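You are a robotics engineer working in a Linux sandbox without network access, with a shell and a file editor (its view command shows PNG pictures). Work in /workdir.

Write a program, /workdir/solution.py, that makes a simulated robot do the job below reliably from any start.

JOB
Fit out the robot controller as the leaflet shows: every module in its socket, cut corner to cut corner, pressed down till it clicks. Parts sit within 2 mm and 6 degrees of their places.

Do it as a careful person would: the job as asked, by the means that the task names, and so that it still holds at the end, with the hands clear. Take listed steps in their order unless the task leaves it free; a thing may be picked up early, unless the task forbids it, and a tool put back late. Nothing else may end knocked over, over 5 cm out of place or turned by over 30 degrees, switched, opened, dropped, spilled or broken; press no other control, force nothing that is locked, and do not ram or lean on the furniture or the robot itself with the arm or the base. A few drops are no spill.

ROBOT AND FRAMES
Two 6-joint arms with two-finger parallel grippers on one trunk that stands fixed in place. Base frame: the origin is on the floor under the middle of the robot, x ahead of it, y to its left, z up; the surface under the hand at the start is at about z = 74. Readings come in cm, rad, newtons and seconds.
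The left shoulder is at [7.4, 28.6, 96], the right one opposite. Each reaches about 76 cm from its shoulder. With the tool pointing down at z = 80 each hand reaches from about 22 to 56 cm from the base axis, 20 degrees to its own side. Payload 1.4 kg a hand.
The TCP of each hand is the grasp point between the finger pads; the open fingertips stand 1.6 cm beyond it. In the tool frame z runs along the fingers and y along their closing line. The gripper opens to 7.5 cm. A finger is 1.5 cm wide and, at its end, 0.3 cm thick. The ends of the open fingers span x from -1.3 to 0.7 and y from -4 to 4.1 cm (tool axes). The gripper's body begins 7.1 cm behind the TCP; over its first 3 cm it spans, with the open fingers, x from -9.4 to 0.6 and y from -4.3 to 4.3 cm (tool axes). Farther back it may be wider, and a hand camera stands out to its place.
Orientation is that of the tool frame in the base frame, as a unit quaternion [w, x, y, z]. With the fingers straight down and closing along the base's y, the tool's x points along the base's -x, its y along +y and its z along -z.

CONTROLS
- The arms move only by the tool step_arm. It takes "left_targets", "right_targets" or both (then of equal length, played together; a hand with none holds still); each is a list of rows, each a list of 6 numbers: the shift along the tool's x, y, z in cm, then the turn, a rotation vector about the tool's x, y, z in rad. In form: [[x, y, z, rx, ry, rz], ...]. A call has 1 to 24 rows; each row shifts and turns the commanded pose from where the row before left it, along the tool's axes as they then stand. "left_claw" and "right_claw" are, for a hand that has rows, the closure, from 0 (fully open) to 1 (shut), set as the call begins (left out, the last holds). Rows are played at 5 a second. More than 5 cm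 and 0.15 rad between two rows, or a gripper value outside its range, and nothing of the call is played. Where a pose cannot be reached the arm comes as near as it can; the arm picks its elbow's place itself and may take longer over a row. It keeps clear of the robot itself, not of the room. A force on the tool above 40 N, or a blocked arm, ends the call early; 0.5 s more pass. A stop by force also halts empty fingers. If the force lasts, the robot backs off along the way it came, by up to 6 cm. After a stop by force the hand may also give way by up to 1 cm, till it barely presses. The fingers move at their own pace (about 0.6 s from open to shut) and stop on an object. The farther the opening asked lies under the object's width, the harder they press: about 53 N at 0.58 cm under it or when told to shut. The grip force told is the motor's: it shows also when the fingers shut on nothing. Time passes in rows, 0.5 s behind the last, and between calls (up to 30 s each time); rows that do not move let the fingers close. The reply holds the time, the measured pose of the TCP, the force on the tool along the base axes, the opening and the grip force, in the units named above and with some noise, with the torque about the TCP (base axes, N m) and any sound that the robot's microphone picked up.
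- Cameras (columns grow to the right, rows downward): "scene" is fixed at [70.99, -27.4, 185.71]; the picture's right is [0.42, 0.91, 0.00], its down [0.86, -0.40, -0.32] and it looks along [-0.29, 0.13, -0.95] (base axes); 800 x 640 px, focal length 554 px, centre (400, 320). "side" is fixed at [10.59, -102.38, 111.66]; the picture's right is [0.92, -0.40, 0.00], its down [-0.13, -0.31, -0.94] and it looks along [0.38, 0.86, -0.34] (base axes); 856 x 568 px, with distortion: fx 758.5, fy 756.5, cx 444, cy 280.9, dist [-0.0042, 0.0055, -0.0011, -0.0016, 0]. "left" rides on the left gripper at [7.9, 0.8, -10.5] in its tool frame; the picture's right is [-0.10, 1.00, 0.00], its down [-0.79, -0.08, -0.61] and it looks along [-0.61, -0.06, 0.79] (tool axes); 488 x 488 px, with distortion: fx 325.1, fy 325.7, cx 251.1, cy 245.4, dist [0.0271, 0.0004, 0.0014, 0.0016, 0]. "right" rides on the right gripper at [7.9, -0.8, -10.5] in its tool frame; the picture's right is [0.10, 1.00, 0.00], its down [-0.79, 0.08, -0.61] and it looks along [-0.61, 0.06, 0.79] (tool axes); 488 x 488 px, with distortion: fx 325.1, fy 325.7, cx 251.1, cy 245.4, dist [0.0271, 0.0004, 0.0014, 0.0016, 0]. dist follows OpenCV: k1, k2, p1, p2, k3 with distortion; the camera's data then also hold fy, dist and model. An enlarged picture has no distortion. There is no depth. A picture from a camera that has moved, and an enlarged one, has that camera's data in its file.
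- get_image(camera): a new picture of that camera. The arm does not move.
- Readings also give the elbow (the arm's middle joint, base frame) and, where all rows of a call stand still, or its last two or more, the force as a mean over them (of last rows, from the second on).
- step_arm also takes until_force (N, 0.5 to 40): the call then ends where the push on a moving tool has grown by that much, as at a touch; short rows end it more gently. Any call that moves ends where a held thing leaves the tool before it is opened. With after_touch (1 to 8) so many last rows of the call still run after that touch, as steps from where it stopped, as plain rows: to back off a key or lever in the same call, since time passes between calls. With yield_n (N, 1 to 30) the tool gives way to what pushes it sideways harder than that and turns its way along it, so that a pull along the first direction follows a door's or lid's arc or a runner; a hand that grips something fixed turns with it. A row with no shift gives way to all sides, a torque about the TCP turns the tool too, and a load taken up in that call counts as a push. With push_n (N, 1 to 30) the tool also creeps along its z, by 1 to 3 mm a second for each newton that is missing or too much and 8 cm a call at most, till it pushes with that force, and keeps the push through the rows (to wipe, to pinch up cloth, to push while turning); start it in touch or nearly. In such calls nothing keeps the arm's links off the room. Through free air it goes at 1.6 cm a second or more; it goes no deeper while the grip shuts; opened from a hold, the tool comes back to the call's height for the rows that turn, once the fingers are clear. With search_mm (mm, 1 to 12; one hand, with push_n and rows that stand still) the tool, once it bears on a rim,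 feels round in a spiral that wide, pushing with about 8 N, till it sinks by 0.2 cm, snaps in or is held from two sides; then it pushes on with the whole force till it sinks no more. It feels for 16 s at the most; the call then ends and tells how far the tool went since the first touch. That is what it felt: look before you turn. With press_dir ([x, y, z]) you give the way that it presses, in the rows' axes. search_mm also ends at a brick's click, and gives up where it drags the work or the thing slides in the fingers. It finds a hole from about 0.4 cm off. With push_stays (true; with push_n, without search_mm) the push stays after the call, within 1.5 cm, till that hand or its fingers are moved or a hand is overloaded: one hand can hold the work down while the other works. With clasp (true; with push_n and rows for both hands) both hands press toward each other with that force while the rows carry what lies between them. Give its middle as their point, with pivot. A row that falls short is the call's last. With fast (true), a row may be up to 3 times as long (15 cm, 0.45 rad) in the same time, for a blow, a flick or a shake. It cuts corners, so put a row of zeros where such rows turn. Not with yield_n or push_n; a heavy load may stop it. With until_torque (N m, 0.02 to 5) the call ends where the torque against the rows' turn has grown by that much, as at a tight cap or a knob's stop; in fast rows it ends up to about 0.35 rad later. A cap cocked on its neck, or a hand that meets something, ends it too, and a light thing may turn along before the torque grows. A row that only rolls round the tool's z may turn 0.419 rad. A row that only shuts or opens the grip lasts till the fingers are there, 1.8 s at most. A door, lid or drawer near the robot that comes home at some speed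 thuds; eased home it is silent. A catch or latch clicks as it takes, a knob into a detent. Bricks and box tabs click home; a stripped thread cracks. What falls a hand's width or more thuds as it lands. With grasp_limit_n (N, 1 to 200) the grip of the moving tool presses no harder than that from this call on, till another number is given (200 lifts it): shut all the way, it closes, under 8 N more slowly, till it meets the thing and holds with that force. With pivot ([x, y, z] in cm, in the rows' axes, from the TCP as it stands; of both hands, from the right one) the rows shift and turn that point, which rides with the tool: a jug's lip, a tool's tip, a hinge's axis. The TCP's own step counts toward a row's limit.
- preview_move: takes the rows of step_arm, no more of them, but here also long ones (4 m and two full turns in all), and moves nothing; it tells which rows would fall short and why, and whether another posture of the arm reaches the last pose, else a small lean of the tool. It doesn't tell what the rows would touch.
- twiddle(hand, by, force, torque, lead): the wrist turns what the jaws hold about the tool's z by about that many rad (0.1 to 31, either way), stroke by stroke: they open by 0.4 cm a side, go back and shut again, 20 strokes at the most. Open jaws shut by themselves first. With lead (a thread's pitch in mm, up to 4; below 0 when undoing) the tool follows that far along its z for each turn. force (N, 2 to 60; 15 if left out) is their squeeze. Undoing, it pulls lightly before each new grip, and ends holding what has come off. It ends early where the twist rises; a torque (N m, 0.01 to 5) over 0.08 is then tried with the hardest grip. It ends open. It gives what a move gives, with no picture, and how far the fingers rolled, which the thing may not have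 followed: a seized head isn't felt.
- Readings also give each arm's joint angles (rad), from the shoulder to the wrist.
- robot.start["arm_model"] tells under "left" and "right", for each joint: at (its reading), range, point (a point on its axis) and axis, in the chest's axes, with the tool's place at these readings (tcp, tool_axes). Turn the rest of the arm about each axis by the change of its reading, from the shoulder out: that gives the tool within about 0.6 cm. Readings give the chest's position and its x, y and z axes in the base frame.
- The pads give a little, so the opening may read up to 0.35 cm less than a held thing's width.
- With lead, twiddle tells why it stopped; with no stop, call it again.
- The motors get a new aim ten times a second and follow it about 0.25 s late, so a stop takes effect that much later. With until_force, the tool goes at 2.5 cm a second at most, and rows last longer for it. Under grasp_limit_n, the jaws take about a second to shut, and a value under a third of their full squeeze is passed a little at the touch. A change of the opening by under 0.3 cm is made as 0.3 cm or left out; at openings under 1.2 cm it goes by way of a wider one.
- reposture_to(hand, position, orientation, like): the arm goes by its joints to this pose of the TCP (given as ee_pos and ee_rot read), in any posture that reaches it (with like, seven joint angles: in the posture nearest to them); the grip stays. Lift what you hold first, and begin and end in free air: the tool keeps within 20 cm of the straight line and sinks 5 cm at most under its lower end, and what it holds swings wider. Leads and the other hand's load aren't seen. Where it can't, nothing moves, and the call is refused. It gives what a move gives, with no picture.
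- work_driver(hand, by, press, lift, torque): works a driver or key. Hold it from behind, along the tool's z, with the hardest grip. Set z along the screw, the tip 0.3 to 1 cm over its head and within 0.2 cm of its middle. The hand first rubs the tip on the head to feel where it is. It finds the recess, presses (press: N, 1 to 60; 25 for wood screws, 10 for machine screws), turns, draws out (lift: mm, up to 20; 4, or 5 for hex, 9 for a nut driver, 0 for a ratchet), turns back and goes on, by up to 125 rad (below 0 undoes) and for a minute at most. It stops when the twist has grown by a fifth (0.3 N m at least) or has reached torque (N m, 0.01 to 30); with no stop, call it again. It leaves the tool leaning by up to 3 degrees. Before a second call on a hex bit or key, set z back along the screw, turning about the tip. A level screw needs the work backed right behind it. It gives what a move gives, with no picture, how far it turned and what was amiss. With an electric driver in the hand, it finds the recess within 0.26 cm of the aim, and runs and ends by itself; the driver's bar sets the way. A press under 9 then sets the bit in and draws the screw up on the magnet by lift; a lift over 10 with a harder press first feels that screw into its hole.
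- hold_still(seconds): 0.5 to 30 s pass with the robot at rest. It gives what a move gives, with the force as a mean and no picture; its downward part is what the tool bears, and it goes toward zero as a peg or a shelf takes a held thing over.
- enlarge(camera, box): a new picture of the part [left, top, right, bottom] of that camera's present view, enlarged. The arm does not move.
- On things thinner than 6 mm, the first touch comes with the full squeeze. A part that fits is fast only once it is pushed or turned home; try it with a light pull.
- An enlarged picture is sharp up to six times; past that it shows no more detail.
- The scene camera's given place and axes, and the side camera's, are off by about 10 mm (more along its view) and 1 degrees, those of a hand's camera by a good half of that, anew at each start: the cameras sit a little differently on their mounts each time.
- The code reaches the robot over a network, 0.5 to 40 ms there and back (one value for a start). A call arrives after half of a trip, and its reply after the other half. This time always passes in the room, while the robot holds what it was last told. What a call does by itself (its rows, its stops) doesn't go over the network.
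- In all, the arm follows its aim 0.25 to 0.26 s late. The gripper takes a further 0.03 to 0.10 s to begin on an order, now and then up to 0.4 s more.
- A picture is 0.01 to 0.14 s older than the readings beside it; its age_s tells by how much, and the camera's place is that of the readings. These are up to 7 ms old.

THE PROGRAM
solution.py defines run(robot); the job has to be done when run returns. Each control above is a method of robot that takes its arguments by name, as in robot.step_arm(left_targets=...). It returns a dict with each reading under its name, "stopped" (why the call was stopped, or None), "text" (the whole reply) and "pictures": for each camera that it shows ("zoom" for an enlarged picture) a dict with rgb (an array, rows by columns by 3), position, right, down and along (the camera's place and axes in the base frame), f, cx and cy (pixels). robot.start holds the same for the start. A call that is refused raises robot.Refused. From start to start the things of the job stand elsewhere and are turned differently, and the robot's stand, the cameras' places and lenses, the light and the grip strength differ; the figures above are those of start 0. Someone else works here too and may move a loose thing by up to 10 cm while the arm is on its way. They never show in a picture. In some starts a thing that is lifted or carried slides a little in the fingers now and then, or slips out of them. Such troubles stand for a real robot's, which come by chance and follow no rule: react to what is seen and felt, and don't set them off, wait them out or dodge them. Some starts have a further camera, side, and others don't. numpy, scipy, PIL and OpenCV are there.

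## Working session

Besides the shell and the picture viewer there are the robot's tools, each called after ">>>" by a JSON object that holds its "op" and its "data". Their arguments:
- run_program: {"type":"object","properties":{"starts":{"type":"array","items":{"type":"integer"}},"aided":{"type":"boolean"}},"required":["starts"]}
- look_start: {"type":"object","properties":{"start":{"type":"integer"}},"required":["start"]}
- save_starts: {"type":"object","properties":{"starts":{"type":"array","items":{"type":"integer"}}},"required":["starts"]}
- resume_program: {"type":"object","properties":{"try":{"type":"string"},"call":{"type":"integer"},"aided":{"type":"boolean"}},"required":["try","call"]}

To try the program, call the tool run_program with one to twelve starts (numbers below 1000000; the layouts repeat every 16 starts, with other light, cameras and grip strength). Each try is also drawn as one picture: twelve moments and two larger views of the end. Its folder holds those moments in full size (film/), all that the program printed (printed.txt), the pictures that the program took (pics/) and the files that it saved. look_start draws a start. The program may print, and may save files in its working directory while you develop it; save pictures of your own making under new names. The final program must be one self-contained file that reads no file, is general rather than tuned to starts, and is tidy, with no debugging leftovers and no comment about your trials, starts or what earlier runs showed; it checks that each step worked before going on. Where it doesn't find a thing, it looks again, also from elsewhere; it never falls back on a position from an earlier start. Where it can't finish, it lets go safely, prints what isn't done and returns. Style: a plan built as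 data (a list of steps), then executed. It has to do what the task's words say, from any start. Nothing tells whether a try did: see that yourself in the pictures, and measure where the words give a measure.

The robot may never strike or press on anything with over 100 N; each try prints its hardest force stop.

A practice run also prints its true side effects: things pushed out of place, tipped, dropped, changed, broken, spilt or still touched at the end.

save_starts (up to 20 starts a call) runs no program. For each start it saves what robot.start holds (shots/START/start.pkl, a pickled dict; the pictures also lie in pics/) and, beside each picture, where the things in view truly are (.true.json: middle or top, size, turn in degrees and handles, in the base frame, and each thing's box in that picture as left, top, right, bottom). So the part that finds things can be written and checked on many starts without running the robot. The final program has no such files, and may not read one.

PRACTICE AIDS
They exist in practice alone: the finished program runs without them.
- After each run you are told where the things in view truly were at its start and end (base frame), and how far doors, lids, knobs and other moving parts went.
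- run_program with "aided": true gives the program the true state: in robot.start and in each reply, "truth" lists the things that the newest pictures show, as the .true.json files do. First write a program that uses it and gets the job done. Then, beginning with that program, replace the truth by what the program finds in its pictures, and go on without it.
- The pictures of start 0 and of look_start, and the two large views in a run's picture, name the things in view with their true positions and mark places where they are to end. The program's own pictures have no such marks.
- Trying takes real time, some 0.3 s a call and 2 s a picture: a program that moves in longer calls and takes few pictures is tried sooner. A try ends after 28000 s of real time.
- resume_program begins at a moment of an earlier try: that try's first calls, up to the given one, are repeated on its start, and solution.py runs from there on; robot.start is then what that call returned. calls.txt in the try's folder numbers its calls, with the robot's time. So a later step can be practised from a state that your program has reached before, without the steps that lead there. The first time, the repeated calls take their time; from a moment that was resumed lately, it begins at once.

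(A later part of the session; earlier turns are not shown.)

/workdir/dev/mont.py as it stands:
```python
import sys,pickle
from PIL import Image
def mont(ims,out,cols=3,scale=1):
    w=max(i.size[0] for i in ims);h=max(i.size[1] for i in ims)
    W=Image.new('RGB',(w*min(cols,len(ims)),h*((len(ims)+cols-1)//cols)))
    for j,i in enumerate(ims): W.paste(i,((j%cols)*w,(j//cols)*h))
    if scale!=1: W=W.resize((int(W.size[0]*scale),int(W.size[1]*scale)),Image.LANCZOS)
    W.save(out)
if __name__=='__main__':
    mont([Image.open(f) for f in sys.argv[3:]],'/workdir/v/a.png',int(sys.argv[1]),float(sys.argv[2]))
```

```bash
cd /workdir; for s in 137 140 132; do echo == $s; grep -E "SEATED|STRESS|straighten|not seen|Error" runs/030_start$s/log.txt | cut -c1-190; done
```

```text
== 137
[178 274] STRESS lean 270 1.35
[186 284]   SEATED PSU 0.84 169 [-0.03 -0.08  0.18] [ 1.58 -0.72 -0.03] off 0.15 eye [-7. -2. 22.] ([54.0, 20.0, 78.5], 2, [75.2, 81.8])
[192 289]   SEATED PSU 0.85 169 [-0.03 -0.07  0.18] [ 1.58 -0.69 -0.07] off 0.15 eye [-7. -2. 22.] ([54.0, 20.0, 78.5], 2, [75.2, 81.8])
[198 298]   SEATED PSU 0.89 202 [-0.03 -0.08  0.16] [ 1.69 -0.23  0.24] off 0.15 eye [ 6. -9. 20.] ([54.0, 20.0, 78.5], 2, [75.2, 81.8])
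[199 298] PLAN straighten left [0.62 2.82 3.2 ] slant 15 PSU
[214 312]   SEATED PSU 0.87 165 [ 0.02 -0.04  0.07] [0.79 0.5  0.3 ] off 0.08 eye [ 8. -3. 16.] ([54.1, 20.0, 78.5], 1, [75.2, 81.7])
[285 397] STRESS lean 45 1.11
[293 407]   SEATED CPU 0.91 177 [0.05 0.09 0.14] [-1.61  0.94 -0.12] off 0.15 eye [  5. -10.  20.] ([54.2, 14.7, 78.5], 2, [75.2, 81.8])
[299 411]   SEATED CPU 0.91 178 [0.05 0.08 0.15] [-1.6   0.96 -0.11] off 0.15 eye [  5. -10.  20.] ([54.2, 14.7, 78.5], 2, [75.2, 81.8])
[300 411] PLAN straighten left [-0.25 -2.68  3.2 ] slant 0 CPU
[319 432]   SEATED CPU 0.87 138 [0.02 0.   0.05] [ 0.08 -0.   -0.17] off 0.01 eye [-8.  0. 17.] ([54.1, 14.8, 78.4], 0, [75.2, 81.6])
[386 511] STRESS lean 270 0.74
[394 520]   SEATED J1 0.87 192 [-0.02 -0.02  0.04] [ 0.41 -0.25  0.1 ] off 0.04 eye [  4. -10.  21.] ([54.1, 10.3, 78.7], 1, [75.2, 82.3])
[400 524]   SEATED J1 0.87 192 [-0.02 -0.03  0.04] [ 0.39 -0.3   0.08] off 0.04 eye [  4. -10.  21.] ([54.1, 10.3, 78.7], 1, [75.2, 82.3])
[462 594] STRESS lean 0 1.01
[470 603]   SEATED J2 0.89 154 [0.09 0.   0.09] [-0.34  1.31 -0.11] off 0.10 eye [  3. -10.  21.] ([54.1, 5.5, 78.7], 1, [75.2, 82.3])
[476 607]   SEATED J2 0.88 154 [0.08 0.02 0.05] [-0.31  1.28 -0.13] off 0.09 eye [  3. -10.  21.] ([54.1, 5.5, 78.7], 1, [75.2, 82.3])
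[581 735] STRESS lean 90 0.74
[589 744]   SEATED J3 0.86 154 [0.05 0.04 0.1 ] [-0.91  0.67 -0.4 ] off 0.10 eye [  2. -10.  21.] ([54.2, 0.8, 78.8], 1, [75.2, 82.3])
[595 749]   SEATED J3 0.85 154 [0.05 0.04 0.1 ] [-0.89  0.68 -0.43] off 0.10 eye [  2. -10.  21.] ([54.2, 0.8, 78.8], 1, [75.2, 82.3])
[669 841] STRESS lean 180 0.74
[675 846]   SEATED J4 0.75 117 [-0.01 -0.    0.  ] [ 0.07 -0.26  0.12] off 0.01 eye [ 0. -1. 19.] ([54.1, -3.5, 78.0], 1, [75.2, 80.8])
[681 852]   SEATED J4 0.84 143 [-0.05 -0.03  0.09] [ 0.71 -0.53 -0.3 ] off 0.06 eye [ -2. -10.  20.] ([54.1, -3.5, 78.0], 1, [75.2, 80.8])
[690 868]   SEATED PSU 0.87 169 [ 0.01 -0.01  0.19] [ 0.65 -0.01 -0.03] off 0.05 eye [-7. -2. 22.] ([54.1, 20.0, 78.5], 1, [75.2, 81.7])
[694 870]   SEATED CPU 0.9 138 [-0.01  0.02  0.1 ] [ 0.03 -0.08 -0.18] off 0.01 eye [-13.  -2.  22.] ([54.1, 14.8, 78.4], 0, [75.2, 81.6])
[701 879]   SEATED J1 0.87 192 [-0.01 -0.02  0.04] [ 0.33 -0.3  -0.01] off 0.04 eye [  4. -10.  21.] ([54.1, 10.3, 78.7], 1, [75.2, 82.3])
[705 881]   SEATED J2 0.91 118 [0.09 0.02 0.04] [-0.4   1.29 -0.11] off 0.10 eye [ -1. -10.  21.] ([54.1, 5.5, 78.7], 1, [75.2, 82.3])
[711 886]   SEATED J3 0.82 154 [0.05 0.04 0.1 ] [-0.92  0.66 -0.37] off 0.10 eye [  2. -10.  21.] ([54.2, 0.8, 78.8], 1, [75.2, 82.3])
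[715 888]   SEATED J4 0.88 143 [-0.03 -0.01  0.04] [ 0.21 -0.59 -0.47] off 0.04 eye [ -2. -10.  22.] ([54.1, -3.5, 78.0], 1, [75.2, 80.8])
== 140
[195 276] STRESS lean 270 1.35
[203 287]   SEATED PSU 0.85 202 [-0.02 -0.11  0.16] [ 2.11 -0.61 -0.14] off 0.19 eye [ 7. -9. 20.] ([59.0, 20.0, 78.6], 2, [75.2, 81.9])
[209 291]   SEATED PSU 0.87 202 [-0.02 -0.11  0.16] [ 2.05 -0.6  -0.11] off 0.19 eye [ 7. -8. 21.] ([59.0, 20.0, 78.6], 2, [75.2, 81.9])
[210 291] PLAN straighten left [0.42 2.98 3.2 ] slant 30 PSU
[230 311]   SEATED PSU 0.87 201 [0.02 0.01 0.  ] [-0.21  0.23 -0.18] off 0.03 eye [ 7. -8. 21.] ([59.1, 20.0, 78.4], 0, [75.2, 81.6])
[302 398] STRESS lean 45 1.11
[310 408]   SEATED CPU 0.91 179 [0.02 0.04 0.04] [-0.97  0.67  0.08] off 0.10 eye [ 5. -9. 21.] ([59.2, 14.7, 78.5], 1, [75.2, 81.7])
[319 415]   SEATED CPU 0.7 182 [ 0.01 -0.02 -0.01] [-0.09  0.77 -0.22] off 0.05 eye [  5. -10.  21.] ([59.2, 14.7, 78.5], 1, [75.2, 81.7])
[402 516] STRESS lean 270 0.74
[405 520] TROUBLE the large amplifier is not seen in J1
[696 982] STRESS lean 0 1.01
[699 987] TROUBLE the large amplifier is not seen in J2
[973 1533] STRESS lean 90 0.74
[976 1536] TROUBLE the large amplifier is not seen in J3
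[1196 1955] STRESS lean 180 0.74
[1202 1960]   SEATED J4 0.82 129 [-0.01 -0.03  0.04] [ 0.56 -0.29 -0.18] off 0.05 eye [ 1. -1. 18.] ([59.1, -3.5, 78.0], 0, [75.2, 80.9])
[1212 1977]   SEATED PSU 0.84 201 [0.   0.01 0.01] [-0.07  0.14 -0.15] off 0.01 eye [ 6. -8. 21.] ([59.1, 20.0, 78.4], 0, [75.2, 81.6])
[1216 1979]   SEATED CPU 0.93 123 [0.04 0.04 0.14] [-0.92  0.66  0.09] off 0.09 eye [ 1. -8. 21.] ([59.2, 14.7, 78.5], 1, [75.2, 81.7])
[1220 1979] TROUBLE the small amplifier is not seen in J4
== 132
[173 260] STRESS lean 270 1.35
[181 271]   SEATED PSU 0.86 170 [-0.   -0.1   0.17] [ 1.93 -0.25 -0.14] off 0.17 eye [-8. -2. 21.] ([54.0, 20.0, 78.5], 2, [75.2, 81.8])
[187 275]   SEATED PSU 0.88 169 [ 0.   -0.09  0.18] [ 1.84 -0.12 -0.14] off 0.15 eye [-8. -2. 22.] ([54.0, 20.0, 78.5], 2, [75.2, 81.8])
[193 284]   SEATED PSU 0.85 186 [ 0.02 -0.1   0.1 ] [1.87 0.24 0.03] off 0.16 eye [ 7. -4. 21.] ([54.0, 20.0, 78.5], 2, [75.2, 81.8])
[194 284] PLAN straighten left [0.19 3.07 3.2 ] slant 0 PSU
[213 309]   SEATED PSU 0.89 169 [-0.01  0.    0.08] [ 0.13 -0.18 -0.23] off 0.02 eye [-8. -2. 21.] ([54.1, 20.0, 78.4], 0, [75.2, 81.6])
[289 424] STRESS lean 45 1.11
[297 435]   SEATED CPU 0.87 145 [0.04 0.03 0.11] [-0.66  0.77  0.05] off 0.08 eye [-8. -1. 21.] ([54.1, 14.7, 78.5], 1, [75.2, 81.7])
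[303 439]   SEATED CPU 0.85 145 [0.05 0.04 0.11] [-0.58  0.77  0.08] off 0.07 eye [-8. -1. 22.] ([54.1, 14.7, 78.5], 1, [75.2, 81.7])
[341 482] STRESS lean 270 0.74
[344 487] TROUBLE the large amplifier is not seen in J1
[684 1083] STRESS lean 0 1.01
[695 1104]   SEATED J2 0.89 174 [0.08 0.03 0.04] [-0.56  1.48 -0.1 ] off 0.12 eye [10. -2. 21.] ([54.1, 5.5, 78.7], 1, [75.2, 82.3])
[701 1108]   SEATED J2 0.89 174 [0.08 0.03 0.04] [-0.49  1.45 -0.07] off 0.11 eye [10. -2. 21.] ([54.1, 5.5, 78.7], 1, [75.2, 82.3])
[811 1274] STRESS lean 90 0.74
[822 1294]   SEATED J3 0.82 152 [0.07 0.06 0.05] [-0.88  1.41 -0.04] off 0.13 eye [ -2. -11.  21.] ([54.1, 0.8, 78.8], 2, [75.2, 82.4])
[828 1298]   SEATED J3 0.83 143 [0.06 0.04 0.15] [-0.77  1.36 -0.14] off 0.12 eye [ -2. -11.  21.] ([54.1, 0.8, 78.8], 2, [75.2, 82.4])
[834 1308]   SEATED J3 0.85 174 [0.09 0.04 0.13] [-0.89  1.52  0.01] off 0.14 eye [10. -2. 21.] ([54.1, 0.8, 78.8], 2, [75.2, 82.4])
[835 1308] PLAN straighten left [-0.68 -1.63  3.5 ] slant 15 J3
[856 1338]   SEATED J3 0.92 135 [-0.   -0.01  0.03] [ 0.2  -0.29 -0.22] off 0.03 eye [-9.  0. 18.] ([54.1, 0.9, 78.7], 0, [75.2, 82.2])
[893 1387] STRESS lean 180 0.74
[899 1392]   SEATED J4 0.85 117 [-0.01  0.   -0.  ] [-0.05 -0.11 -0.05] off 0.01 eye [ 1. -1. 18.] ([54.1, -3.5, 78.0], 0, [75.2, 80.8])
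[905 1398]   SEATED J4 0.89 143 [-0.02 -0.02  0.08] [ 0.03 -0.15  0.05] off 0.01 eye [ -2. -11.  20.] ([54.1, -3.5, 78.0], 0, [75.2, 80.8])
[911 1407]   SEATED J4 0.9 160 [-0.01  0.    0.04] [-0.    0.1   0.01] off 0.01 eye [10. -3. 20.] ([54.1, -3.5, 78.0], 0, [75.2, 80.8])
[920 1425]   SEATED PSU 0.89 169 [-0.01  0.03  0.11] [-0.05 -0.01 -0.19] off 0.00 eye [-7. -2. 22.] ([54.1, 20.0, 78.4], 0, [75.2, 81.6])
[924 1426]   SEATED CPU 0.88 139 [0.03 0.05 0.13] [-0.83  0.89 -0.03] off 0.09 eye [-13.  -2.  22.] ([54.1, 14.7, 78.5], 1, [75.2, 81.7])
[934 1445]   SEATED J2 0.9 169 [0.07 0.03 0.04] [-0.51  1.4  -0.05] off 0.11 eye [10. -2. 21.] ([54.1, 5.5, 78.7], 1, [75.2, 82.3])
[938 1447]   SEATED J3 0.81 146 [-0.    0.01  0.  ] [ 0.01 -0.06 -0.22] off 0.00 eye [ 5. -2. 21.] ([54.1, 0.9, 78.7], 0, [75.2, 82.2])
[945 1456]   SEATED J4 0.91 143 [-0.02 -0.02  0.08] [ 0.03 -0.26  0.01] off 0.01 eye [ -2. -11.  20.] ([54.1, -3.5, 78.0], 0, [75.2, 80.8])
```

```bash
cd /workdir && for s in 135 139 141; do echo == $s; grep -E "SEATED|STRESS|straighten|not seen|Error" runs/030_start$s/log.txt | cut -c1-170; done; ls runs/030_start140/state; sed -n '/^\[402 /,/^\[440 /p' runs/030_start140/log.txt | cut -c1-200; cat dev/state.py dev/lib.py
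```

```text
== 135
[176 263] STRESS lean 270 1.35
[179 269] TROUBLE the power supply is not seen in PSU
[443 796] STRESS lean 45 1.11
[454 818]   SEATED CPU 0.91 177 [0.09 0.06 0.14] [-1.36  1.69 -0.08] off 0.16 eye [ 8. -8. 20.] ([54.2, 4.7, 78.5], 2, [75.2, 81.8])
[460 822]   SEATED CPU 0.91 177 [0.09 0.06 0.14] [-1.34  1.65 -0.1 ] off 0.16 eye [ 8. -9. 20.] ([54.2, 4.7, 78.5], 2, [75.2, 81.8])
[466 831]   SEATED CPU 0.88 162 [0.09 0.07 0.16] [-1.35  1.93 -0.05] off 0.17 eye [10. -2. 20.] ([54.2, 4.7, 78.5], 2, [75.2, 81.8])
[467 831] PLAN straighten left [-0.39 -1.94  3.2 ] slant 0 CPU
[489 864]   SEATED CPU 0.77 152 [-0.04 -0.    0.1 ] [-0.04 -0.69  0.  ] off 0.04 eye [-5.  6. 18.] ([54.1, 4.8, 78.4], 1, [75.2, 81.6])
[560 956] STRESS lean 270 0.74
[571 978]   SEATED J1 0.91 192 [-0.03 -0.04  0.04] [ 0.62 -0.49 -0.03] off 0.07 eye [ 8. -9. 20.] ([54.1, 0.3, 78.7], 1, [75.2, 82.3])
[577 982]   SEATED J1 0.92 192 [-0.03 -0.04  0.04] [ 0.65 -0.48 -0.06] off 0.07 eye [ 8. -9. 20.] ([54.1, 0.3, 78.7], 1, [75.2, 82.3])
[583 992]   SEATED J1 0.9 174 [-0.03 -0.03  0.04] [ 0.4  -0.62 -0.05] off 0.06 eye [10. -3. 20.] ([54.1, 0.3, 78.7], 1, [75.2, 82.3])
[657 1102] STRESS lean 0 1.01
[663 1108]   SEATED J2 0.92 120 [ 0.03 -0.01  0.01] [0.15 0.39 0.32] off 0.03 eye [ 1. -1. 19.] ([54.1, -4.4, 78.7], 0, [75.2, 82.2])
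[669 1113]   SEATED J2 0.78 192 [ 0.05 -0.02  0.05] [0.4  1.07 0.25] off 0.08 eye [ 5. -7. 22.] ([54.1, -4.4, 78.7], 0, [75.2, 82.2])
[675 1123]   SEATED J2 0.86 174 [ 0.04 -0.    0.04] [0.07 0.79 0.37] off 0.05 eye [10. -3. 21.] ([54.1, -4.4, 78.7], 0, [75.2, 82.2])
[753 1226] STRESS lean 90 0.74
[762 1240]   SEATED J3 0.9 168 [-0.01  0.07  0.05] [-1.02  0.09  0.28] off 0.09 eye [10. -4. 21.] ([54.2, -9.1, 78.8], 1, [75.2, 82.3])
[768 1245]   SEATED J3 0.9 168 [-0.01  0.07  0.05] [-1.01  0.07  0.28] off 0.09 eye [10. -4. 21.] ([54.2, -9.1, 78.8], 1, [75.2, 82.3])
[774 1254]   SEATED J3 0.81 192 [-0.01  0.04  0.09] [-0.88 -0.25  0.27] off 0.08 eye [ -3. -10.  21.] ([54.2, -9.1, 78.8], 1, [75.2, 82.3])
[840 1334] STRESS lean 180 0.74
[846 1339]   SEATED J4 0.88 117 [0.   0.01 0.  ] [-0.09  0.03  0.31] off 0.01 eye [ 0. -0. 18.] ([54.1, -13.5, 78.0], 0, [75.2, 80.8])
[853 1351]   SEATED J4 0.88 165 [-0.    0.01  0.02] [-0.07 -0.17  0.32] off 0.01 eye [ 8. -0. 21.] ([54.1, -13.5, 78.0], 0, [75.2, 80.8])
[859 1360]   SEATED J4 0.82 166 [-0.01 -0.    0.03] [-0.08 -0.04  0.27] off 0.01 eye [ -4. -10.  20.] ([54.1, -13.5, 78.0], 0, [75.2, 80.8])
[866 1366]   SEATED CPU 0.94 161 [-0.04 -0.03  0.1 ] [ 0.14 -0.55 -0.06] off 0.04 eye [ -1. -10.  20.] ([54.1, 4.8, 78.4], 1, [75.2, 81.6])
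[870 1367]   SEATED J1 0.79 170 [-0.04 -0.03  0.06] [ 0.45 -0.61 -0.03] off 0.06 eye [ -6. -10.  20.] ([54.1, 0.3, 78.7], 1, [75.2, 82.3])
[876 1372]   SEATED J2 0.88 152 [ 0.02 -0.01  0.04] [0.12 0.54 0.36] off 0.04 eye [ -2. -10.  21.] ([54.1, -4.4, 78.7], 0, [75.2, 82.2])
[880 1374]   SEATED J3 0.89 174 [-0.    0.05  0.1 ] [-1.01 -0.02  0.36] off 0.09 eye [ -7. -10.  21.] ([54.2, -9.1, 78.8], 1, [75.2, 82.3])
[887 1384]   SEATED J4 0.88 165 [-0.01  0.01  0.  ] [-0.08 -0.16  0.34] off 0.01 eye [ 8. -0. 21.] ([54.1, -13.5, 78.0], 0, [75.2, 80.8])
== 139
[242 387] STRESS lean 270 1.35
[245 392] TROUBLE the power supply is not seen in PSU
[535 904] STRESS lean 45 1.11
[538 909] TROUBLE the processor module is not seen in CPU
[791 1292] STRESS lean 270 0.74
[794 1297] TROUBLE the large amplifier is not seen in J1
[1048 1699] STRESS lean 0 1.01
[1054 1704]   SEATED J2 0.73 136 [-0.01 -0.01  0.01] [ 0.13 -0.1   0.16] off 0.01 eye [ 3. -1. 19.] ([59.1, 0.6, 78.7], 0, [75.2, 82.2])
[1174 1894] STRESS lean 90 0.74
[1180 1900]   SEATED J3 0.9 120 [0.01 0.05 0.04] [-0.68 -0.01  0.37] off 0.06 eye [ 1. -0. 20.] ([59.1, -4.1, 78.7], 1, [75.2, 82.3])
[1186 1906]   SEATED J3 0.75 171 [0.01 0.01 0.05] [-0.18 -0.41  0.15] off 0.03 eye [ -4. -10.  21.] ([59.1, -4.1, 78.7], 1, [75.2, 82.3])
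[1192 1915]   SEATED J3 0.88 167 [-0.01  0.06  0.  ] [-0.74 -0.08  0.35] off 0.07 eye [ 9. -4. 21.] ([59.1, -4.1, 78.7], 1, [75.2, 82.3])
[1235 1966] STRESS lean 180 0.74
[1241 1972]   SEATED J4 0.84 117 [-0.02 -0.    0.  ] [ 0.03 -0.43 -0.43] off 0.02 eye [ 0. -0. 19.] ([59.1, -8.5, 78.0], 1, [75.2, 80.8])
[1247 1978]   SEATED J4 0.78 167 [-0.03 -0.02  0.08] [ 0.03 -0.56 -0.42] off 0.03 eye [-4. -9. 20.] ([59.1, -8.5, 78.0], 1, [75.2, 80.8])
[1251 1978] TROUBLE the large amplifier is not seen in J2
[1453 2373]   SEATED J3 0.78 171 [-0.02 -0.    0.11] [ 0.19 -0.57  0.12] off 0.04 eye [-3. -9. 20.] ([59.1, -4.1, 78.7], 1, [75.2, 82.3])
[1457 2375]   SEATED J4 0.89 165 [-0.04 -0.02  0.08] [ 0.1  -0.61 -0.41] off 0.03 eye [-8. -9. 21.] ([59.1, -8.5, 78.0], 1, [75.2, 80.8])
== 141
[176 262] STRESS lean 270 1.35
[184 272]   SEATED PSU 0.76 165 [-0.05 -0.09  0.12] [ 1.78 -0.78  0.34] off 0.17 eye [  3. -10.  20.] ([54.0, 5.0, 78.5], 2, [75.2, 81.9])
[190 276]   SEATED PSU 0.78 165 [-0.05 -0.09  0.11] [ 1.8  -0.82  0.29] off 0.17 eye [  3. -10.  20.] ([54.0, 5.0, 78.5], 2, [75.2, 81.9])
[191 276] PLAN straighten left [0.6  2.84 3.2 ] slant 15 PSU
[209 297]   SEATED PSU 0.82 159 [-0.    0.03  0.15] [-0.75  0.21  0.24] off 0.07 eye [-7.  4. 17.] ([54.1, 5.0, 78.4], 1, [75.2, 81.6])
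[277 379] STRESS lean 45 1.11
[283 384]   SEATED CPU 0.93 114 [0.05 0.02 0.1 ] [-0.59  1.05  0.47] off 0.08 eye [ 3. -0. 19.] ([54.1, -0.3, 78.5], 1, [75.2, 81.7])
[292 401]   SEATED CPU 0.91 141 [0.05 0.01 0.13] [-0.54  0.96  0.5 ] off 0.08 eye [  2. -10.  21.] ([54.1, -0.3, 78.5], 1, [75.2, 81.7])
[368 496] STRESS lean 270 0.74
[379 516]   SEATED J1 0.83 174 [ 0.03 -0.04  0.05] [0.73 0.55 0.1 ] off 0.08 eye [  1. -10.  20.] ([54.1, -4.7, 78.8], 1, [75.2, 82.3])
[385 520]   SEATED J1 0.83 174 [ 0.04 -0.06  0.09] [1.05 0.55 0.13] off 0.10 eye [  1. -10.  20.] ([54.1, -4.7, 78.8], 1, [75.2, 82.3])
[454 606] STRESS lean 0 1.01
[457 611] TROUBLE the large amplifier is not seen in J2
[719 1111] STRESS lean 90 0.74
[722 1115] TROUBLE the large amplifier is not seen in J3
[942 1463] STRESS lean 180 0.74
[948 1468]   SEATED J4 0.89 129 [-0.01  0.02  0.01] [-0.36 -0.02  0.06] off 0.03 eye [ 1. -1. 19.] ([54.1, -18.5, 78.0], 0, [75.2, 80.8])
[958 1484]   SEATED PSU 0.84 185 [ 0.04 -0.01  0.06] [-0.05  0.66  0.38] off 0.04 eye [  2. -10.  20.] ([54.1, 5.0, 78.4], 1, [75.2, 81.6])
[962 1486]   SEATED CPU 0.91 134 [0.05 0.02 0.13] [-0.66  1.07  0.5 ] off 0.09 eye [ -3. -10.  20.] ([54.1, -0.3, 78.5], 1, [75.2, 81.7])
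[968 1490]   SEATED J1 0.85 174 [ 0.04 -0.06  0.1 ] [1.04 0.53 0.14] off 0.10 eye [  1. -10.  20.] ([54.1, -4.7, 78.8], 1, [75.2, 82.3])
[971 1490] TROUBLE the small amplifier is not seen in J4
1013.pkl
1033.pkl
1054.pkl
1074.pkl
1099.pkl
112.pkl
1122.pkl
1137.pkl
1159.pkl
1220.pkl
1239.pkl
1260.pkl
1279.pkl
1301.pkl
1320.pkl
1343.pkl
1363.pkl
1384.pkl
144.pkl
210.pkl
232.pkl
267.pkl
321.pkl
322.pkl
323.pkl
359.pkl
405.pkl
424.pkl
448.pkl
469.pkl
490.pkl
511.pkl
527.pkl
548.pkl
569.pkl
592.pkl
627.pkl
660.pkl
699.pkl
717.pkl
740.pkl
743.pkl
764.pkl
786.pkl
807.pkl
828.pkl
849.pkl
874.pkl
877.pkl
900.pkl
935.pkl
976.pkl
994.pkl
[402 516]   push [0. 0. 0.] off [-0.06  0.01  0.01] F [ 3.  -1.8 -5.6]
[402 516]   PRESS home
[402 516] STRESS lean 270 0.74
[404 518]   grip 3.3 3.26 F [ 0.8  0.5 -1.2] lag -1.67
[405 520] TROUBLE the large amplifier is not seen in J1
[424 547]   identify large amplifier 4 1 0.84 (61.2,14.8,78.77)+z/1 yaw-90 3.3s
[424 547] FOUND large amplifier (61.4,14.8,78.70)+z/0 yaw-90 J1 truth [60.76 14.12 78.8 ] tilt 1 [75.2, 82.3]
[424 547] PLAN tamp left [0.  0.  3.5] slant 30 J1
[428 558]   board 0.9 267 [ 0.19 -0.18 -0.11 -0.11 -0.12 -0.15]
[436 564]   sink [-0.08  0.   -0.18] 0.4 lag 0.24
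[438 567]   push [-0. -0. -4.] off [-0.2   0.15  0.09] F [-1.3  0.5  6.2]
[439 568]   push [-0. -0. -7.] off [-0.26  0.1   0.03] F [-2.8  0.7  7.6]
[440 570]   push [ -0.  -0. -10.] off [-0.25  0.08  0.  ] F [-3.4  0.4  8.9]
import pickle,io
def brief(p):
    a=np.argmax(np.abs(p[2,:3]));b=(a+1)%3
    return f"({p[0,3]:.1f},{p[1,3]:.1f},{p[2,3]:.2f}){'-+'[int(p[2,a]>0)]}{'xyz'[a]}/{math.acos(min(1,abs(p[2,a])))/DEG:.0f} yaw{math.atan2(p[1,b],p[0,b])/DEG:.0f}"
def _restore_view(d,jpg):
    v=View.__new__(View);v.__dict__.update(d);v.rgb=cv2.imdecode(jpg,1);v.image=cv2.GaussianBlur(v.rgb.astype(np.float32),(0,0),0.7);return v
def dump_state(obj,path):
    g=globals();names={id(v):k for k,v in g.items() if k.isupper() and k!='G' and type(v).__name__ in('Kind','Solid','BoardModel','LeafletModel')}
    class P(pickle.Pickler):
        def persistent_id(s,o):
            if id(o) in names: return ('g',names[id(o)])
            if type(o).__name__=='Tap': return ('robot',)
            if isinstance(o,type) and g.get(o.__name__) is o and o.__module__ in(g.get('__name__'),'builtins'): return ('g',o.__name__)
            if o is _restore_view: return ('g','_restore_view')
            if o is _make: return ('g','_make')
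        def reducer_override(s,o):
            if isinstance(o,View): return _restore_view,({k:v for k,v in o.__dict__.items() if k not in('rgb','image')},cv2.imencode('.png',o.rgb)[1])
            if not isinstance(o,type) and g.get(type(o).__name__) is type(o) and hasattr(o,'__dict__') and type(o).__module__ in(g.get('__name__'),'builtins'): return _make,(type(o),),o.__dict__
            return NotImplemented
    with open(path,'wb') as f: P(f).dump(obj)
def _make(t): return t.__new__(t)
def load_state(path,robot=None):
    g=globals()
    class U(pickle.Unpickler):
        def persistent_load(s,p): return robot if p[0]=='robot' else g[p[1]]
    return U(open(path,'rb')).load()

KINDS=(PSU,CPU,LARGE_AMP,SMALL_AMP,RELAY,FUSE,BATTERY,GREEN,RED,GREY)
_vi=View.__init__
def _vinit(v,picture,pose=None):
    keep={};blur=cv2.GaussianBlur
    def spy(im,*a): keep['rgb']=im;return blur(im,*a)
    cv2.GaussianBlur=spy
    try: _vi(v,picture,pose)
    finally: cv2.GaussianBlur=blur
    v.rgb=keep['rgb'].astype(np.uint8)
View.__init__=_vinit
_take=Hand.take
def _take2(h,reply): _take(h,reply);h.force=np.array(reply[h.name+'_contact_force'])
Hand.take=_take2
import glob,pickle,json,os,sys,time
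for _f in sorted(glob.glob('/workdir/src/*.py')):
    exec(compile(open(_f).read(),_f,'exec'))
np.set_printoptions(precision=3,suppress=True,linewidth=170)
from mont import mont,Image
def overlay(view,items,scale=1):
    im=cv2.resize(view.rgb,None,fx=scale,fy=scale,interpolation=cv2.INTER_CUBIC).copy()
    for (model,pose),col in zip(items,itertools.cycle([(255,0,255),(0,255,255),(255,128,0)])):
        m=visible_marks(view,model,pose)
        for u,v in view.project(apply(pose,m.points)):
            cv2.circle(im,(int(((u+.5)*scale-.5)*8),int(((v+.5)*scale-.5)*8)),8,col,-1,cv2.LINE_AA,3)
    return Image.fromarray(im)
exec(open('/workdir/dev/state.py').read())
```

```bash
cd /workdir && cat src/65_seeking.py src/32_gripper.py; sed -n 1,110p src/30_views.py; cat src/45_space.py
```

```text
# ---------------------------------------------------------------- finding a module that has been moved or has fallen

LOOKOUTS = ((52, 10), (52, -10), (33, 0), (38, 35), (38, -35), (62, 38), (62, -38), (68, 0))


class Seeker:
    """Looks for modules wherever and however they may lie, and makes sure of each find with a hand's camera."""

    def __init__(self, cell):
        self.cell, self.given_up = cell, []

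    def seek(self):
        cell = self.cell
        for socket in cell.empty():
            if socket in cell.tried and SOCKETS[socket][0] in cell.missing():
                self.look_in(socket)
        if cell.missing() not in ([], self.given_up):
            for tries, vantage in enumerate(self.vantages()):
                self.comb(*vantage, least=max(0.6, 0.78 - 0.08 * tries))
                if not cell.missing():
                    break
        self.given_up = cell.missing()

    def look_in(self, socket):
        """Take note of a module that stands in a socket without having clicked."""
        kind = SOCKETS[socket][0]
        fit = self.examine(kind, [self.cell.seat(socket)])
        part = self.part_at(kind, fit.pose)
        if fit.support > 0.6 and part.socket == socket:
            self.cell.parts.append(part)

    def vantages(self):
        """Views of the table, each with the table's colour and a means to get a closer view of a place."""
        cell = self.cell
        for which in (0, 2):
            for hand in cell.hands.values():
                cell.rest(hand, which)
            cell.look_over()
            cell.check_board()
            yield cell.overview, cell.table_colour, cell.look_at
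        relief = Relief([UNSEEN], cell.relief())
        for x, y in LOOKOUTS:
            hand = cell.hands["left" if y > 0 else "right"]
            poses = cell.outlooks(hand, [np.array([x, y, TABLE + 2])], (33,), relief)
            for _ in cell.visit(hand, sorted(poses, key=lambda pose: pose[2, :3] @ SIGHT)[:1], relief):
                view = hand.picture()
                yield view, table_colour(view), hand.close_up

    def comb(self, view, table, closer, least):
        """Examine the places in a view that look most like a missing module; a find needs the least support."""
        leads = [lead for kind in dict.fromkeys(self.cell.missing()) for lead in self.leads(view, table, closer, kind)]
        for _, kind, guesses in sorted(leads, key=lambda lead: -lead[0])[:len(self.cell.missing()) + 2]:
            if kind in self.cell.missing() and any(map(self.vacant, guesses)):
                fit = self.examine(kind, guesses)
                if fit.support > least and self.vacant(fit.pose):
                    self.cell.parts.append(self.part_at(kind, fit.pose))

    def leads(self, view, table, closer, kind):
        """For each patch of a module's colour: a score, the module's kind and the poses that it may have there."""
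        cell, relief = self.cell, self.cell.relief()
        fitting = cell.unexplained(view, table, kind.colour,
                                   [part for part in cell.parts if kind.colour in ("plain", part.kind.colour)])
        pixels = view.f / np.linalg.norm(view.on_level(view.size / 2, TABLE) - view.pose[:3, 3])
        for _ in range(5):
            patch = peak(fitting, pixels, kind.size[1])
            if patch is None:
                return
            cv2.circle(fitting, np.int32(patch), int(max(2.0, 0.8 * kind.body.radius) * pixels), 0, -1)
            below = TABLE - relief.room(Relief.WIDE, view.on_level(patch[None], TABLE + 3)) + 1.2
            point = view.on_level(patch, (TABLE + below) / 2 + 2)
            near = closer(point, kind.body.radius + 3.5)
            found = recognise(near, table, kind, point, 3)[:3] + recognise_tumbled(near, table, kind, point, 3)
            found = [(score, pose) for score, pose in found if score > 0.4]
            if found:
                best = max(score for score, _ in found)
                heights = np.arange(0, below - TABLE + 1.6, 1.0)
                yield best, kind, [onto_table(near, kind, pose, over) for _, pose in found for over in heights]
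                if best > 0.8 and self.cell.missing().count(kind) == 1:
                    return

    def vacant(self, pose):
        return all(part.kind.body.gap(apply(inv(part.pose), pose[:3, 3])) > 0.3 for part in self.cell.parts)

    def examine(self, kind, guesses):
        """Look at a place from several sides; gives the best fit of a module there."""
        cell, places = self.cell, np.array(guesses)[:, :3, 3]
        point, screens = np.median(places, 0), cell.screens()
        relief = Relief([(kind.body, guesses[0])], cell.relief())
        options, distances = [], (21 + kind.body.radius, 30 + kind.body.radius)
        for hand in cell.hands.values():
            poses = cell.outlooks(hand, [point], distances, relief, (-40, -25, -10, 5, 20, 32))
            clear = [not any(solid.hides(*apply(inv(pose), np.array([eye, point + EZ]))) for solid, pose, _ in screens)
                     for eye in (poses @ hand.mount)[:, :3, 3]]
            options.append((hand, poses[clear] if any(clear) else poses))
        hand, poses = max(options, key=lambda option: len(option[1]))
        if not len(poses):
            return Fit(guesses[0])
        half, views = kind.body.radius + 1.5 + np.percentile(np.linalg.norm(places - point, axis=1), 80), []
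        for _ in cell.visit(hand, poses[varied(poses[:, :3, :3] @ SIGHT, 4)], Relief([UNSEEN], relief)):
            views.append(hand.close_up(point, half))
            views[-1].blockers += [screen for screen in screens if screen[0] is not BOARD_SOLIDS[1]]
        return identify(views, kind, guesses)

    def part_at(self, kind, pose):
        for socket in self.cell.empty():
            off = six_of(inv(self.cell.seat(socket)) @ pose)
            if SOCKETS[socket][0] is kind and np.all(np.abs(off) < (0.35, 0.35, 0.85, 0.08, 0.08, 0.08)):
                return Part(kind, self.cell.seat(socket), socket)
        bare = max(0.1, self.cell.bareness(kind, pose))
        return Part(kind, settled(kind, pose) if rests_flat(kind, pose) else pose, bare=bare)

    def confirm(self, part):
        """Make sure which way round a part lies."""
        self.cell.parts.remove(part)
        fit = self.examine(part.kind, [part.pose])
        self.cell.parts.append(self.part_at(part.kind, fit.pose if fit.support > 0.5 else part.pose))

# ---------------------------------------------------------------- the gripper, in the tool's axes

WIDEST = 7.5
TIP, FRONT = 1.6, 0.7
# Level by level: z, the x of the finger's flank, and the finger's thickness.
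FINGER = np.array([(1.6, -0.4, 0.25), (0.6, -1.3, 0.43), (-0.3, -2.0, 0.59), (-1.1, -2.6, 0.73), (-2.3, -3.6, 1.25),
                   (-3.5, -4.6, 1.75), (-4.3, -5.6, 2.1), (-4.9, -6.6, 2.3)])
FINGER_SOLIDS = [Solid([(x, y, z) for z, flank, thick in levels for x in (FRONT, flank) for y in (0, thick * side)])
                 for side in (1, -1) for levels in (FINGER[:4], np.vstack([FINGER[3:], (-6.6, -9.3, 2.6)]))]
PALM = box((-9.4, -7, -12), (1.2, 7, -5.9))


def gripper_blockers(tool, opening):
    sides = (1, 1, -1, -1)
    fingers = [(solid, tool @ shift(EY * side * opening / 2), 0.12) for solid, side in zip(FINGER_SOLIDS, sides)]
    return fingers + [(PALM, tool, 0.2)]


def finger_points(opening):
    """Points that outline the fingers."""
    half = [(x, opening / 2 + y * thick, z) for z, flank, thick in FINGER[:6]
            for x, y in ((FRONT, 1), (flank, 0.5), ((FRONT + flank) / 2, 0.9), (FRONT, 0))[:2 + (z < 0) + (z < -2)]]
    return np.vstack([half, np.multiply(half, (1, -1, 1))])


def body_points(opening):
    """Points that outline the rest of the hand, camera included."""
    wide = max(4.2, opening / 2 + 2.4)
    rails = [(x, y, z) for x, z in ((FRONT, -6.4), (-9.3, -5.6)) for y in np.linspace(-wide, wide, 5)]
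    rails += [(x, y, z) for x, z in ((FRONT, -8.8), (-9.3, -8.8), (-8.8, -11.3)) for y in (-4.2, -1.4, 1.4, 4.2)]
    roots = [(x, y * (opening / 2 + out), z) for y in (1, -1)
             for x, out, z in ((FRONT, 2.3, -4.9), (-2.5, 2.3, -4.9), (-5.6, 1, -4.3), (-7.4, 1, -5.1))]
    camera = [(x, y, z) for x, z in ((8.9, -10.2), (10.4, -11.8), (8.9, -13.3)) for y in (-1.4, 1.4)]
    return np.array(rails + roots + camera + [(3, 0, -11.4), (5.5, 0, -11.4), (7.5, 0, -11.2)])


class FingerModel:
    """The outline of the fingers as the hand's camera sees it."""

    OUTER = ((0.27, 1.6), (0.74, -1.1), (2.06, -4.2))
    FLANK = ((FRONT, 1.6), (-0.4, 1.6), (-0.78, 1.2), (-1.32, 0.6), (-1.8, 0.0), (-3.73, -3.0))

    def __init__(self, opening):
        lines = []
        for side in (1, -1):
            y = side * opening / 2
            outer = [np.array([FRONT, y + side * thick, z]) for thick, z in self.OUTER]
            flank = [np.array([x, y, z]) for x, z in self.FLANK]
            lines += [(a, b, side * EY, 1) for a, b in zip(outer, outer[1:])]
            lines += [(a, b, -side * EY, 1) for a, b in zip(flank, flank[1:])] + [(flank[0], outer[0], EZ, 3)]
        self.all_marks = marks_along(lines, 0.2)

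    def marks(self, eye, focal):
        return self.all_marks

# ---------------------------------------------------------------- pictures and edge fitting


def camera_pose(picture):
    axes = np.stack([picture["right"], picture["down"], picture["along"]], 1).astype(float)
    left, _, right = np.linalg.svd(axes)
    return frame(left @ right, picture["position"])


class View:
    """A picture freed of distortion, with the pose of its camera."""

    def __init__(self, picture, pose=None):
        rgb = np.asarray(picture["rgb"])
        self.f, self.cx, self.cy = float(picture["f"]), picture["cx"] - 0.5, picture["cy"] - 0.5
        if picture.get("dist") is not None:
            lens = np.array([[self.f, 0, self.cx], [0, picture.get("fy", self.f), self.cy], [0, 0, 1]])
            plain = np.array([[self.f, 0, self.cx], [0, self.f, self.cy], [0, 0, 1]])
            maps = cv2.initUndistortRectifyMap(lens, np.array(picture["dist"], float), None, plain,
                                               rgb.shape[1::-1], cv2.CV_32FC1)
            rgb = cv2.remap(rgb, *maps, cv2.INTER_CUBIC, borderMode=cv2.BORDER_REPLICATE)
        self.image = cv2.GaussianBlur(rgb.astype(np.float32), (0, 0), 0.7)
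        self.size = np.array(rgb.shape[1::-1])
        self.pose = camera_pose(picture) if pose is None else pose
        self.blockers = []

    def pixels(self, seen):
        depth = np.maximum(seen[..., 2:], 1e-3)
        return seen[..., :2] / depth * self.f + (self.cx, self.cy)

    def project(self, points):
        return self.pixels(apply(inv(self.pose), np.asarray(points, float)))

    def rays(self, pixels):
        pixels = np.asarray(pixels, float)
        flat = (pixels - (self.cx, self.cy)) / self.f
        return np.concatenate([flat, np.ones_like(flat[..., :1])], -1) @ self.pose[:3, :3].T

    def on_level(self, pixels, height):
        rays = self.rays(pixels)
        return self.pose[:3, 3] + rays * (height - self.pose[2, 3]) / rays[..., 2:]

    def inside(self, pixels, border=3):
        return np.all((pixels >= border) & (pixels <= self.size - 1 - border), -1)

    def colours(self, pixels, image=None):
        flat = pixels.reshape(len(pixels), -1, 2).astype(np.float32)
        found = cv2.remap(self.image if image is None else image, flat[..., 0], flat[..., 1],
                          cv2.INTER_LINEAR, borderMode=cv2.BORDER_REPLICATE)
        return found.reshape(pixels.shape[:-1] + (-1,))

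    def open_to(self, points):
        """Which points (base frame) lie in the picture with nothing known in front of them."""
        seen = apply(inv(self.pose), points)
        free = (seen[:, 2] > 1) & self.inside(self.pixels(seen))
        for solid, pose, margin in self.blockers:
            if free.any():
                back = inv(pose)
                free[free] = ~solid.hides(apply(back, self.pose[:3, 3]), apply(back, points[free]), margin)
        return free


def zoom_box(view, point, half):
    """The part of a picture that shows half cm around a point."""
    seen = apply(inv(view.pose), point)
    span = view.size / view.size.min() * np.clip(view.f * half / seen[2], view.size.min() / 12, view.size.min() / 2)
    middle = np.clip(view.pixels(seen), span, view.size - span)
    return [int(round(edge)) for edge in (*(middle - span), *(middle + span))]


@dataclass
class Marks:
    """Points on the edges of a model. side points to the lighter side, where that is known."""
    points: np.ndarray
    ways: np.ndarray
    sides: np.ndarray
    weights: np.ndarray
    lines: np.ndarray

    def __getitem__(self, which):
        return Marks(self.points[which], self.ways[which], self.sides[which], self.weights[which],
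                     self.lines[which])

    def __len__(self):
        return len(self.points)


def marks_along(lines, spacing):
    """Marks for lines given as (start, end, lighter side or None, weight)."""
    parts = []
    for index, (a, b, side, weight) in enumerate(lines):
        count = max(1, round(np.linalg.norm(b - a) / spacing))
        along = (np.arange(count)[:, None] + 1) / (count + 1)
        side = np.zeros(3) if side is None else side
        parts.append((a + (b - a) * along, np.tile(unit(b - a), (count, 1)), np.tile(side, (count, 1)),
                      np.full(count, float(weight)), np.full(count, index)))
    return Marks(*map(np.concatenate, zip(*parts)))


def image_marks(view, marks, pose):
    """Marks in the camera's frame, their pixels, and the edges' normals in the picture."""
    relative = inv(view.pose) @ pose
    seen = apply(relative, marks.points)
    pixels = view.pixels(seen)
    tangent = unit(view.pixels(apply(relative, marks.points + 0.01 * marks.ways)) - pixels)
    normal = tangent[:, ::-1] * (-1, 1)
    lighter = np.sum((view.pixels(apply(relative, marks.points + 0.01 * marks.sides)) - pixels) * normal, 1)
    return seen, pixels, np.where(lighter[:, None] < 0, -normal, normal)


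# ---------------------------------------------------------------- free space


class Relief:
    """The height of everything that stands on the table, in layers grown by several margins."""

    CELL, LOW, SHAPE = 0.2, np.array([-20.0, -90.0]), (600, 900)
    FINE, COARSE, WIDE, LINKS = range(4)
    MARGINS = ((0.25, 0.1), (1.1, 0.45), (2.6, 1.8), (5.5, 5.0))

    def __init__(self, things=(), under=None):
        self.layers = (np.stack([np.full(self.SHAPE, TABLE + up, np.float32) for _, up in self.MARGINS])
                       if under is None else under.layers.copy())
        for solid, pose in things:
            self.add(solid, pose)

    def add(self, solid, pose):
        normals = solid.normals @ pose[:3, :3].T
        corners = apply(pose, solid.corners)
        for layer, (out, up) in zip(self.layers, self.MARGINS):
            low, high = self.cells(corners.min(0) - out), self.cells(corners.max(0) + out) + 1
            x, y = (self.LOW[k] + np.arange(low[k], high[k]) * self.CELL for k in (0, 1))
            top, foot = np.full((len(x), len(y)), corners[:, 2].max() + up), -np.inf
            for (nx, ny, nz), offset in zip(normals, solid.offsets - normals @ pose[:3, 3]):
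                room = out * math.hypot(nx, ny) + up * abs(nz) - offset - nx * x[:, None] - ny * y
                if nz > 1e-4:
                    top = np.minimum(top, room / nz)
                else:
                    foot = np.maximum(foot, room / min(nz, -1e-4))
            window = layer[low[0]:high[0], low[1]:high[1]]
            np.maximum(window, np.where(top >= foot, top, 0), out=window, casting="unsafe")

    def cells(self, points):
        return np.clip(np.rint((points[..., :2] - self.LOW) / self.CELL).astype(int), 0, np.array(self.SHAPE) - 1)

    def room(self, layer, points):
        """The least height of a set of points (last axis but one) over a layer."""
        cells = self.cells(points)
        return (points[..., 2] - self.layers[layer][cells[..., 0], cells[..., 1]]).min(-1)

    def rooms(self, layer, points, spots):
        """The same for several sets of points, each shifted to each of several spots."""
        strides = (self.SHAPE[1], 1)
        cells = (np.rint(points[..., :2] / self.CELL).astype(int) @ strides)[..., None] + self.cells(spots) @ strides
        return (points[..., 2:].astype(np.float32) - self.layers[layer].take(cells, mode="clip")).min(-2)

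    def hand_room(self, tools, opening):
        return np.minimum(self.room(self.FINE, apply(tools, finger_points(opening))),
                          self.room(self.COARSE, apply(tools, body_points(opening))))

    def arm_room(self, hand, joints):
        links = link_frames(hand, joints)
        centres = [links[3] @ (6.5, 0, -7.4, 1), links[4] @ (0, 0, 0, 1), links[5] @ (0, 0, -5, 1)]
        return self.room(self.LINKS, np.stack(centres, -2)[..., :3])


def find_way(kinematics, relief, start, goal, points):
    """Joint readings from start to goal, and for each whether it is in the open: straight up, across, straight down.

    points outline the hand and its load in the tool's axes.
    """
    def readings(poses):
        return kinematics.allowed(kinematics.joints(poses, STRAIGHTEST))

    def rising(pose, extra):
        lift = max(0.0, 0.3 - relief.room(Relief.WIDE, apply(pose, points))) + extra
        return readings(shift(np.linspace(0, min(lift, 30), int(lift) + 2)[:, None] * EZ) @ pose)

    part = np.linspace(0, 1, 60)[1:-1, None]
    for extra, pull in ((0, 0), (2, 0), (4, 0), (7, 0), (4, 7), (11, 0), (9, 8), (7, 15), (15, 10), (15, 20)):
        up, down = rising(start, extra), rising(goal, extra)[::-1]
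        across = up[-1] * (1 - part) + down[0] * part
        if pull:
            poses = kinematics.tool(across)
            inward = unit((SHOULDER[kinematics.hand] - poses[:, :3, 3]) * (1, 1, 0))
            across = readings(shift(inward * pull * np.sin(part * math.pi)) @ poses)
        way = np.vstack([up, across, down])
        if (relief.room(Relief.WIDE, apply(kinematics.tool(across), points)).min() > -0.3
                and relief.arm_room(kinematics.hand, across).min() > -1 and np.abs(np.diff(way, axis=0)).max() < 0.3):
            return way, np.repeat([False, True, False], [len(up), len(across), len(down)])
    return None
```

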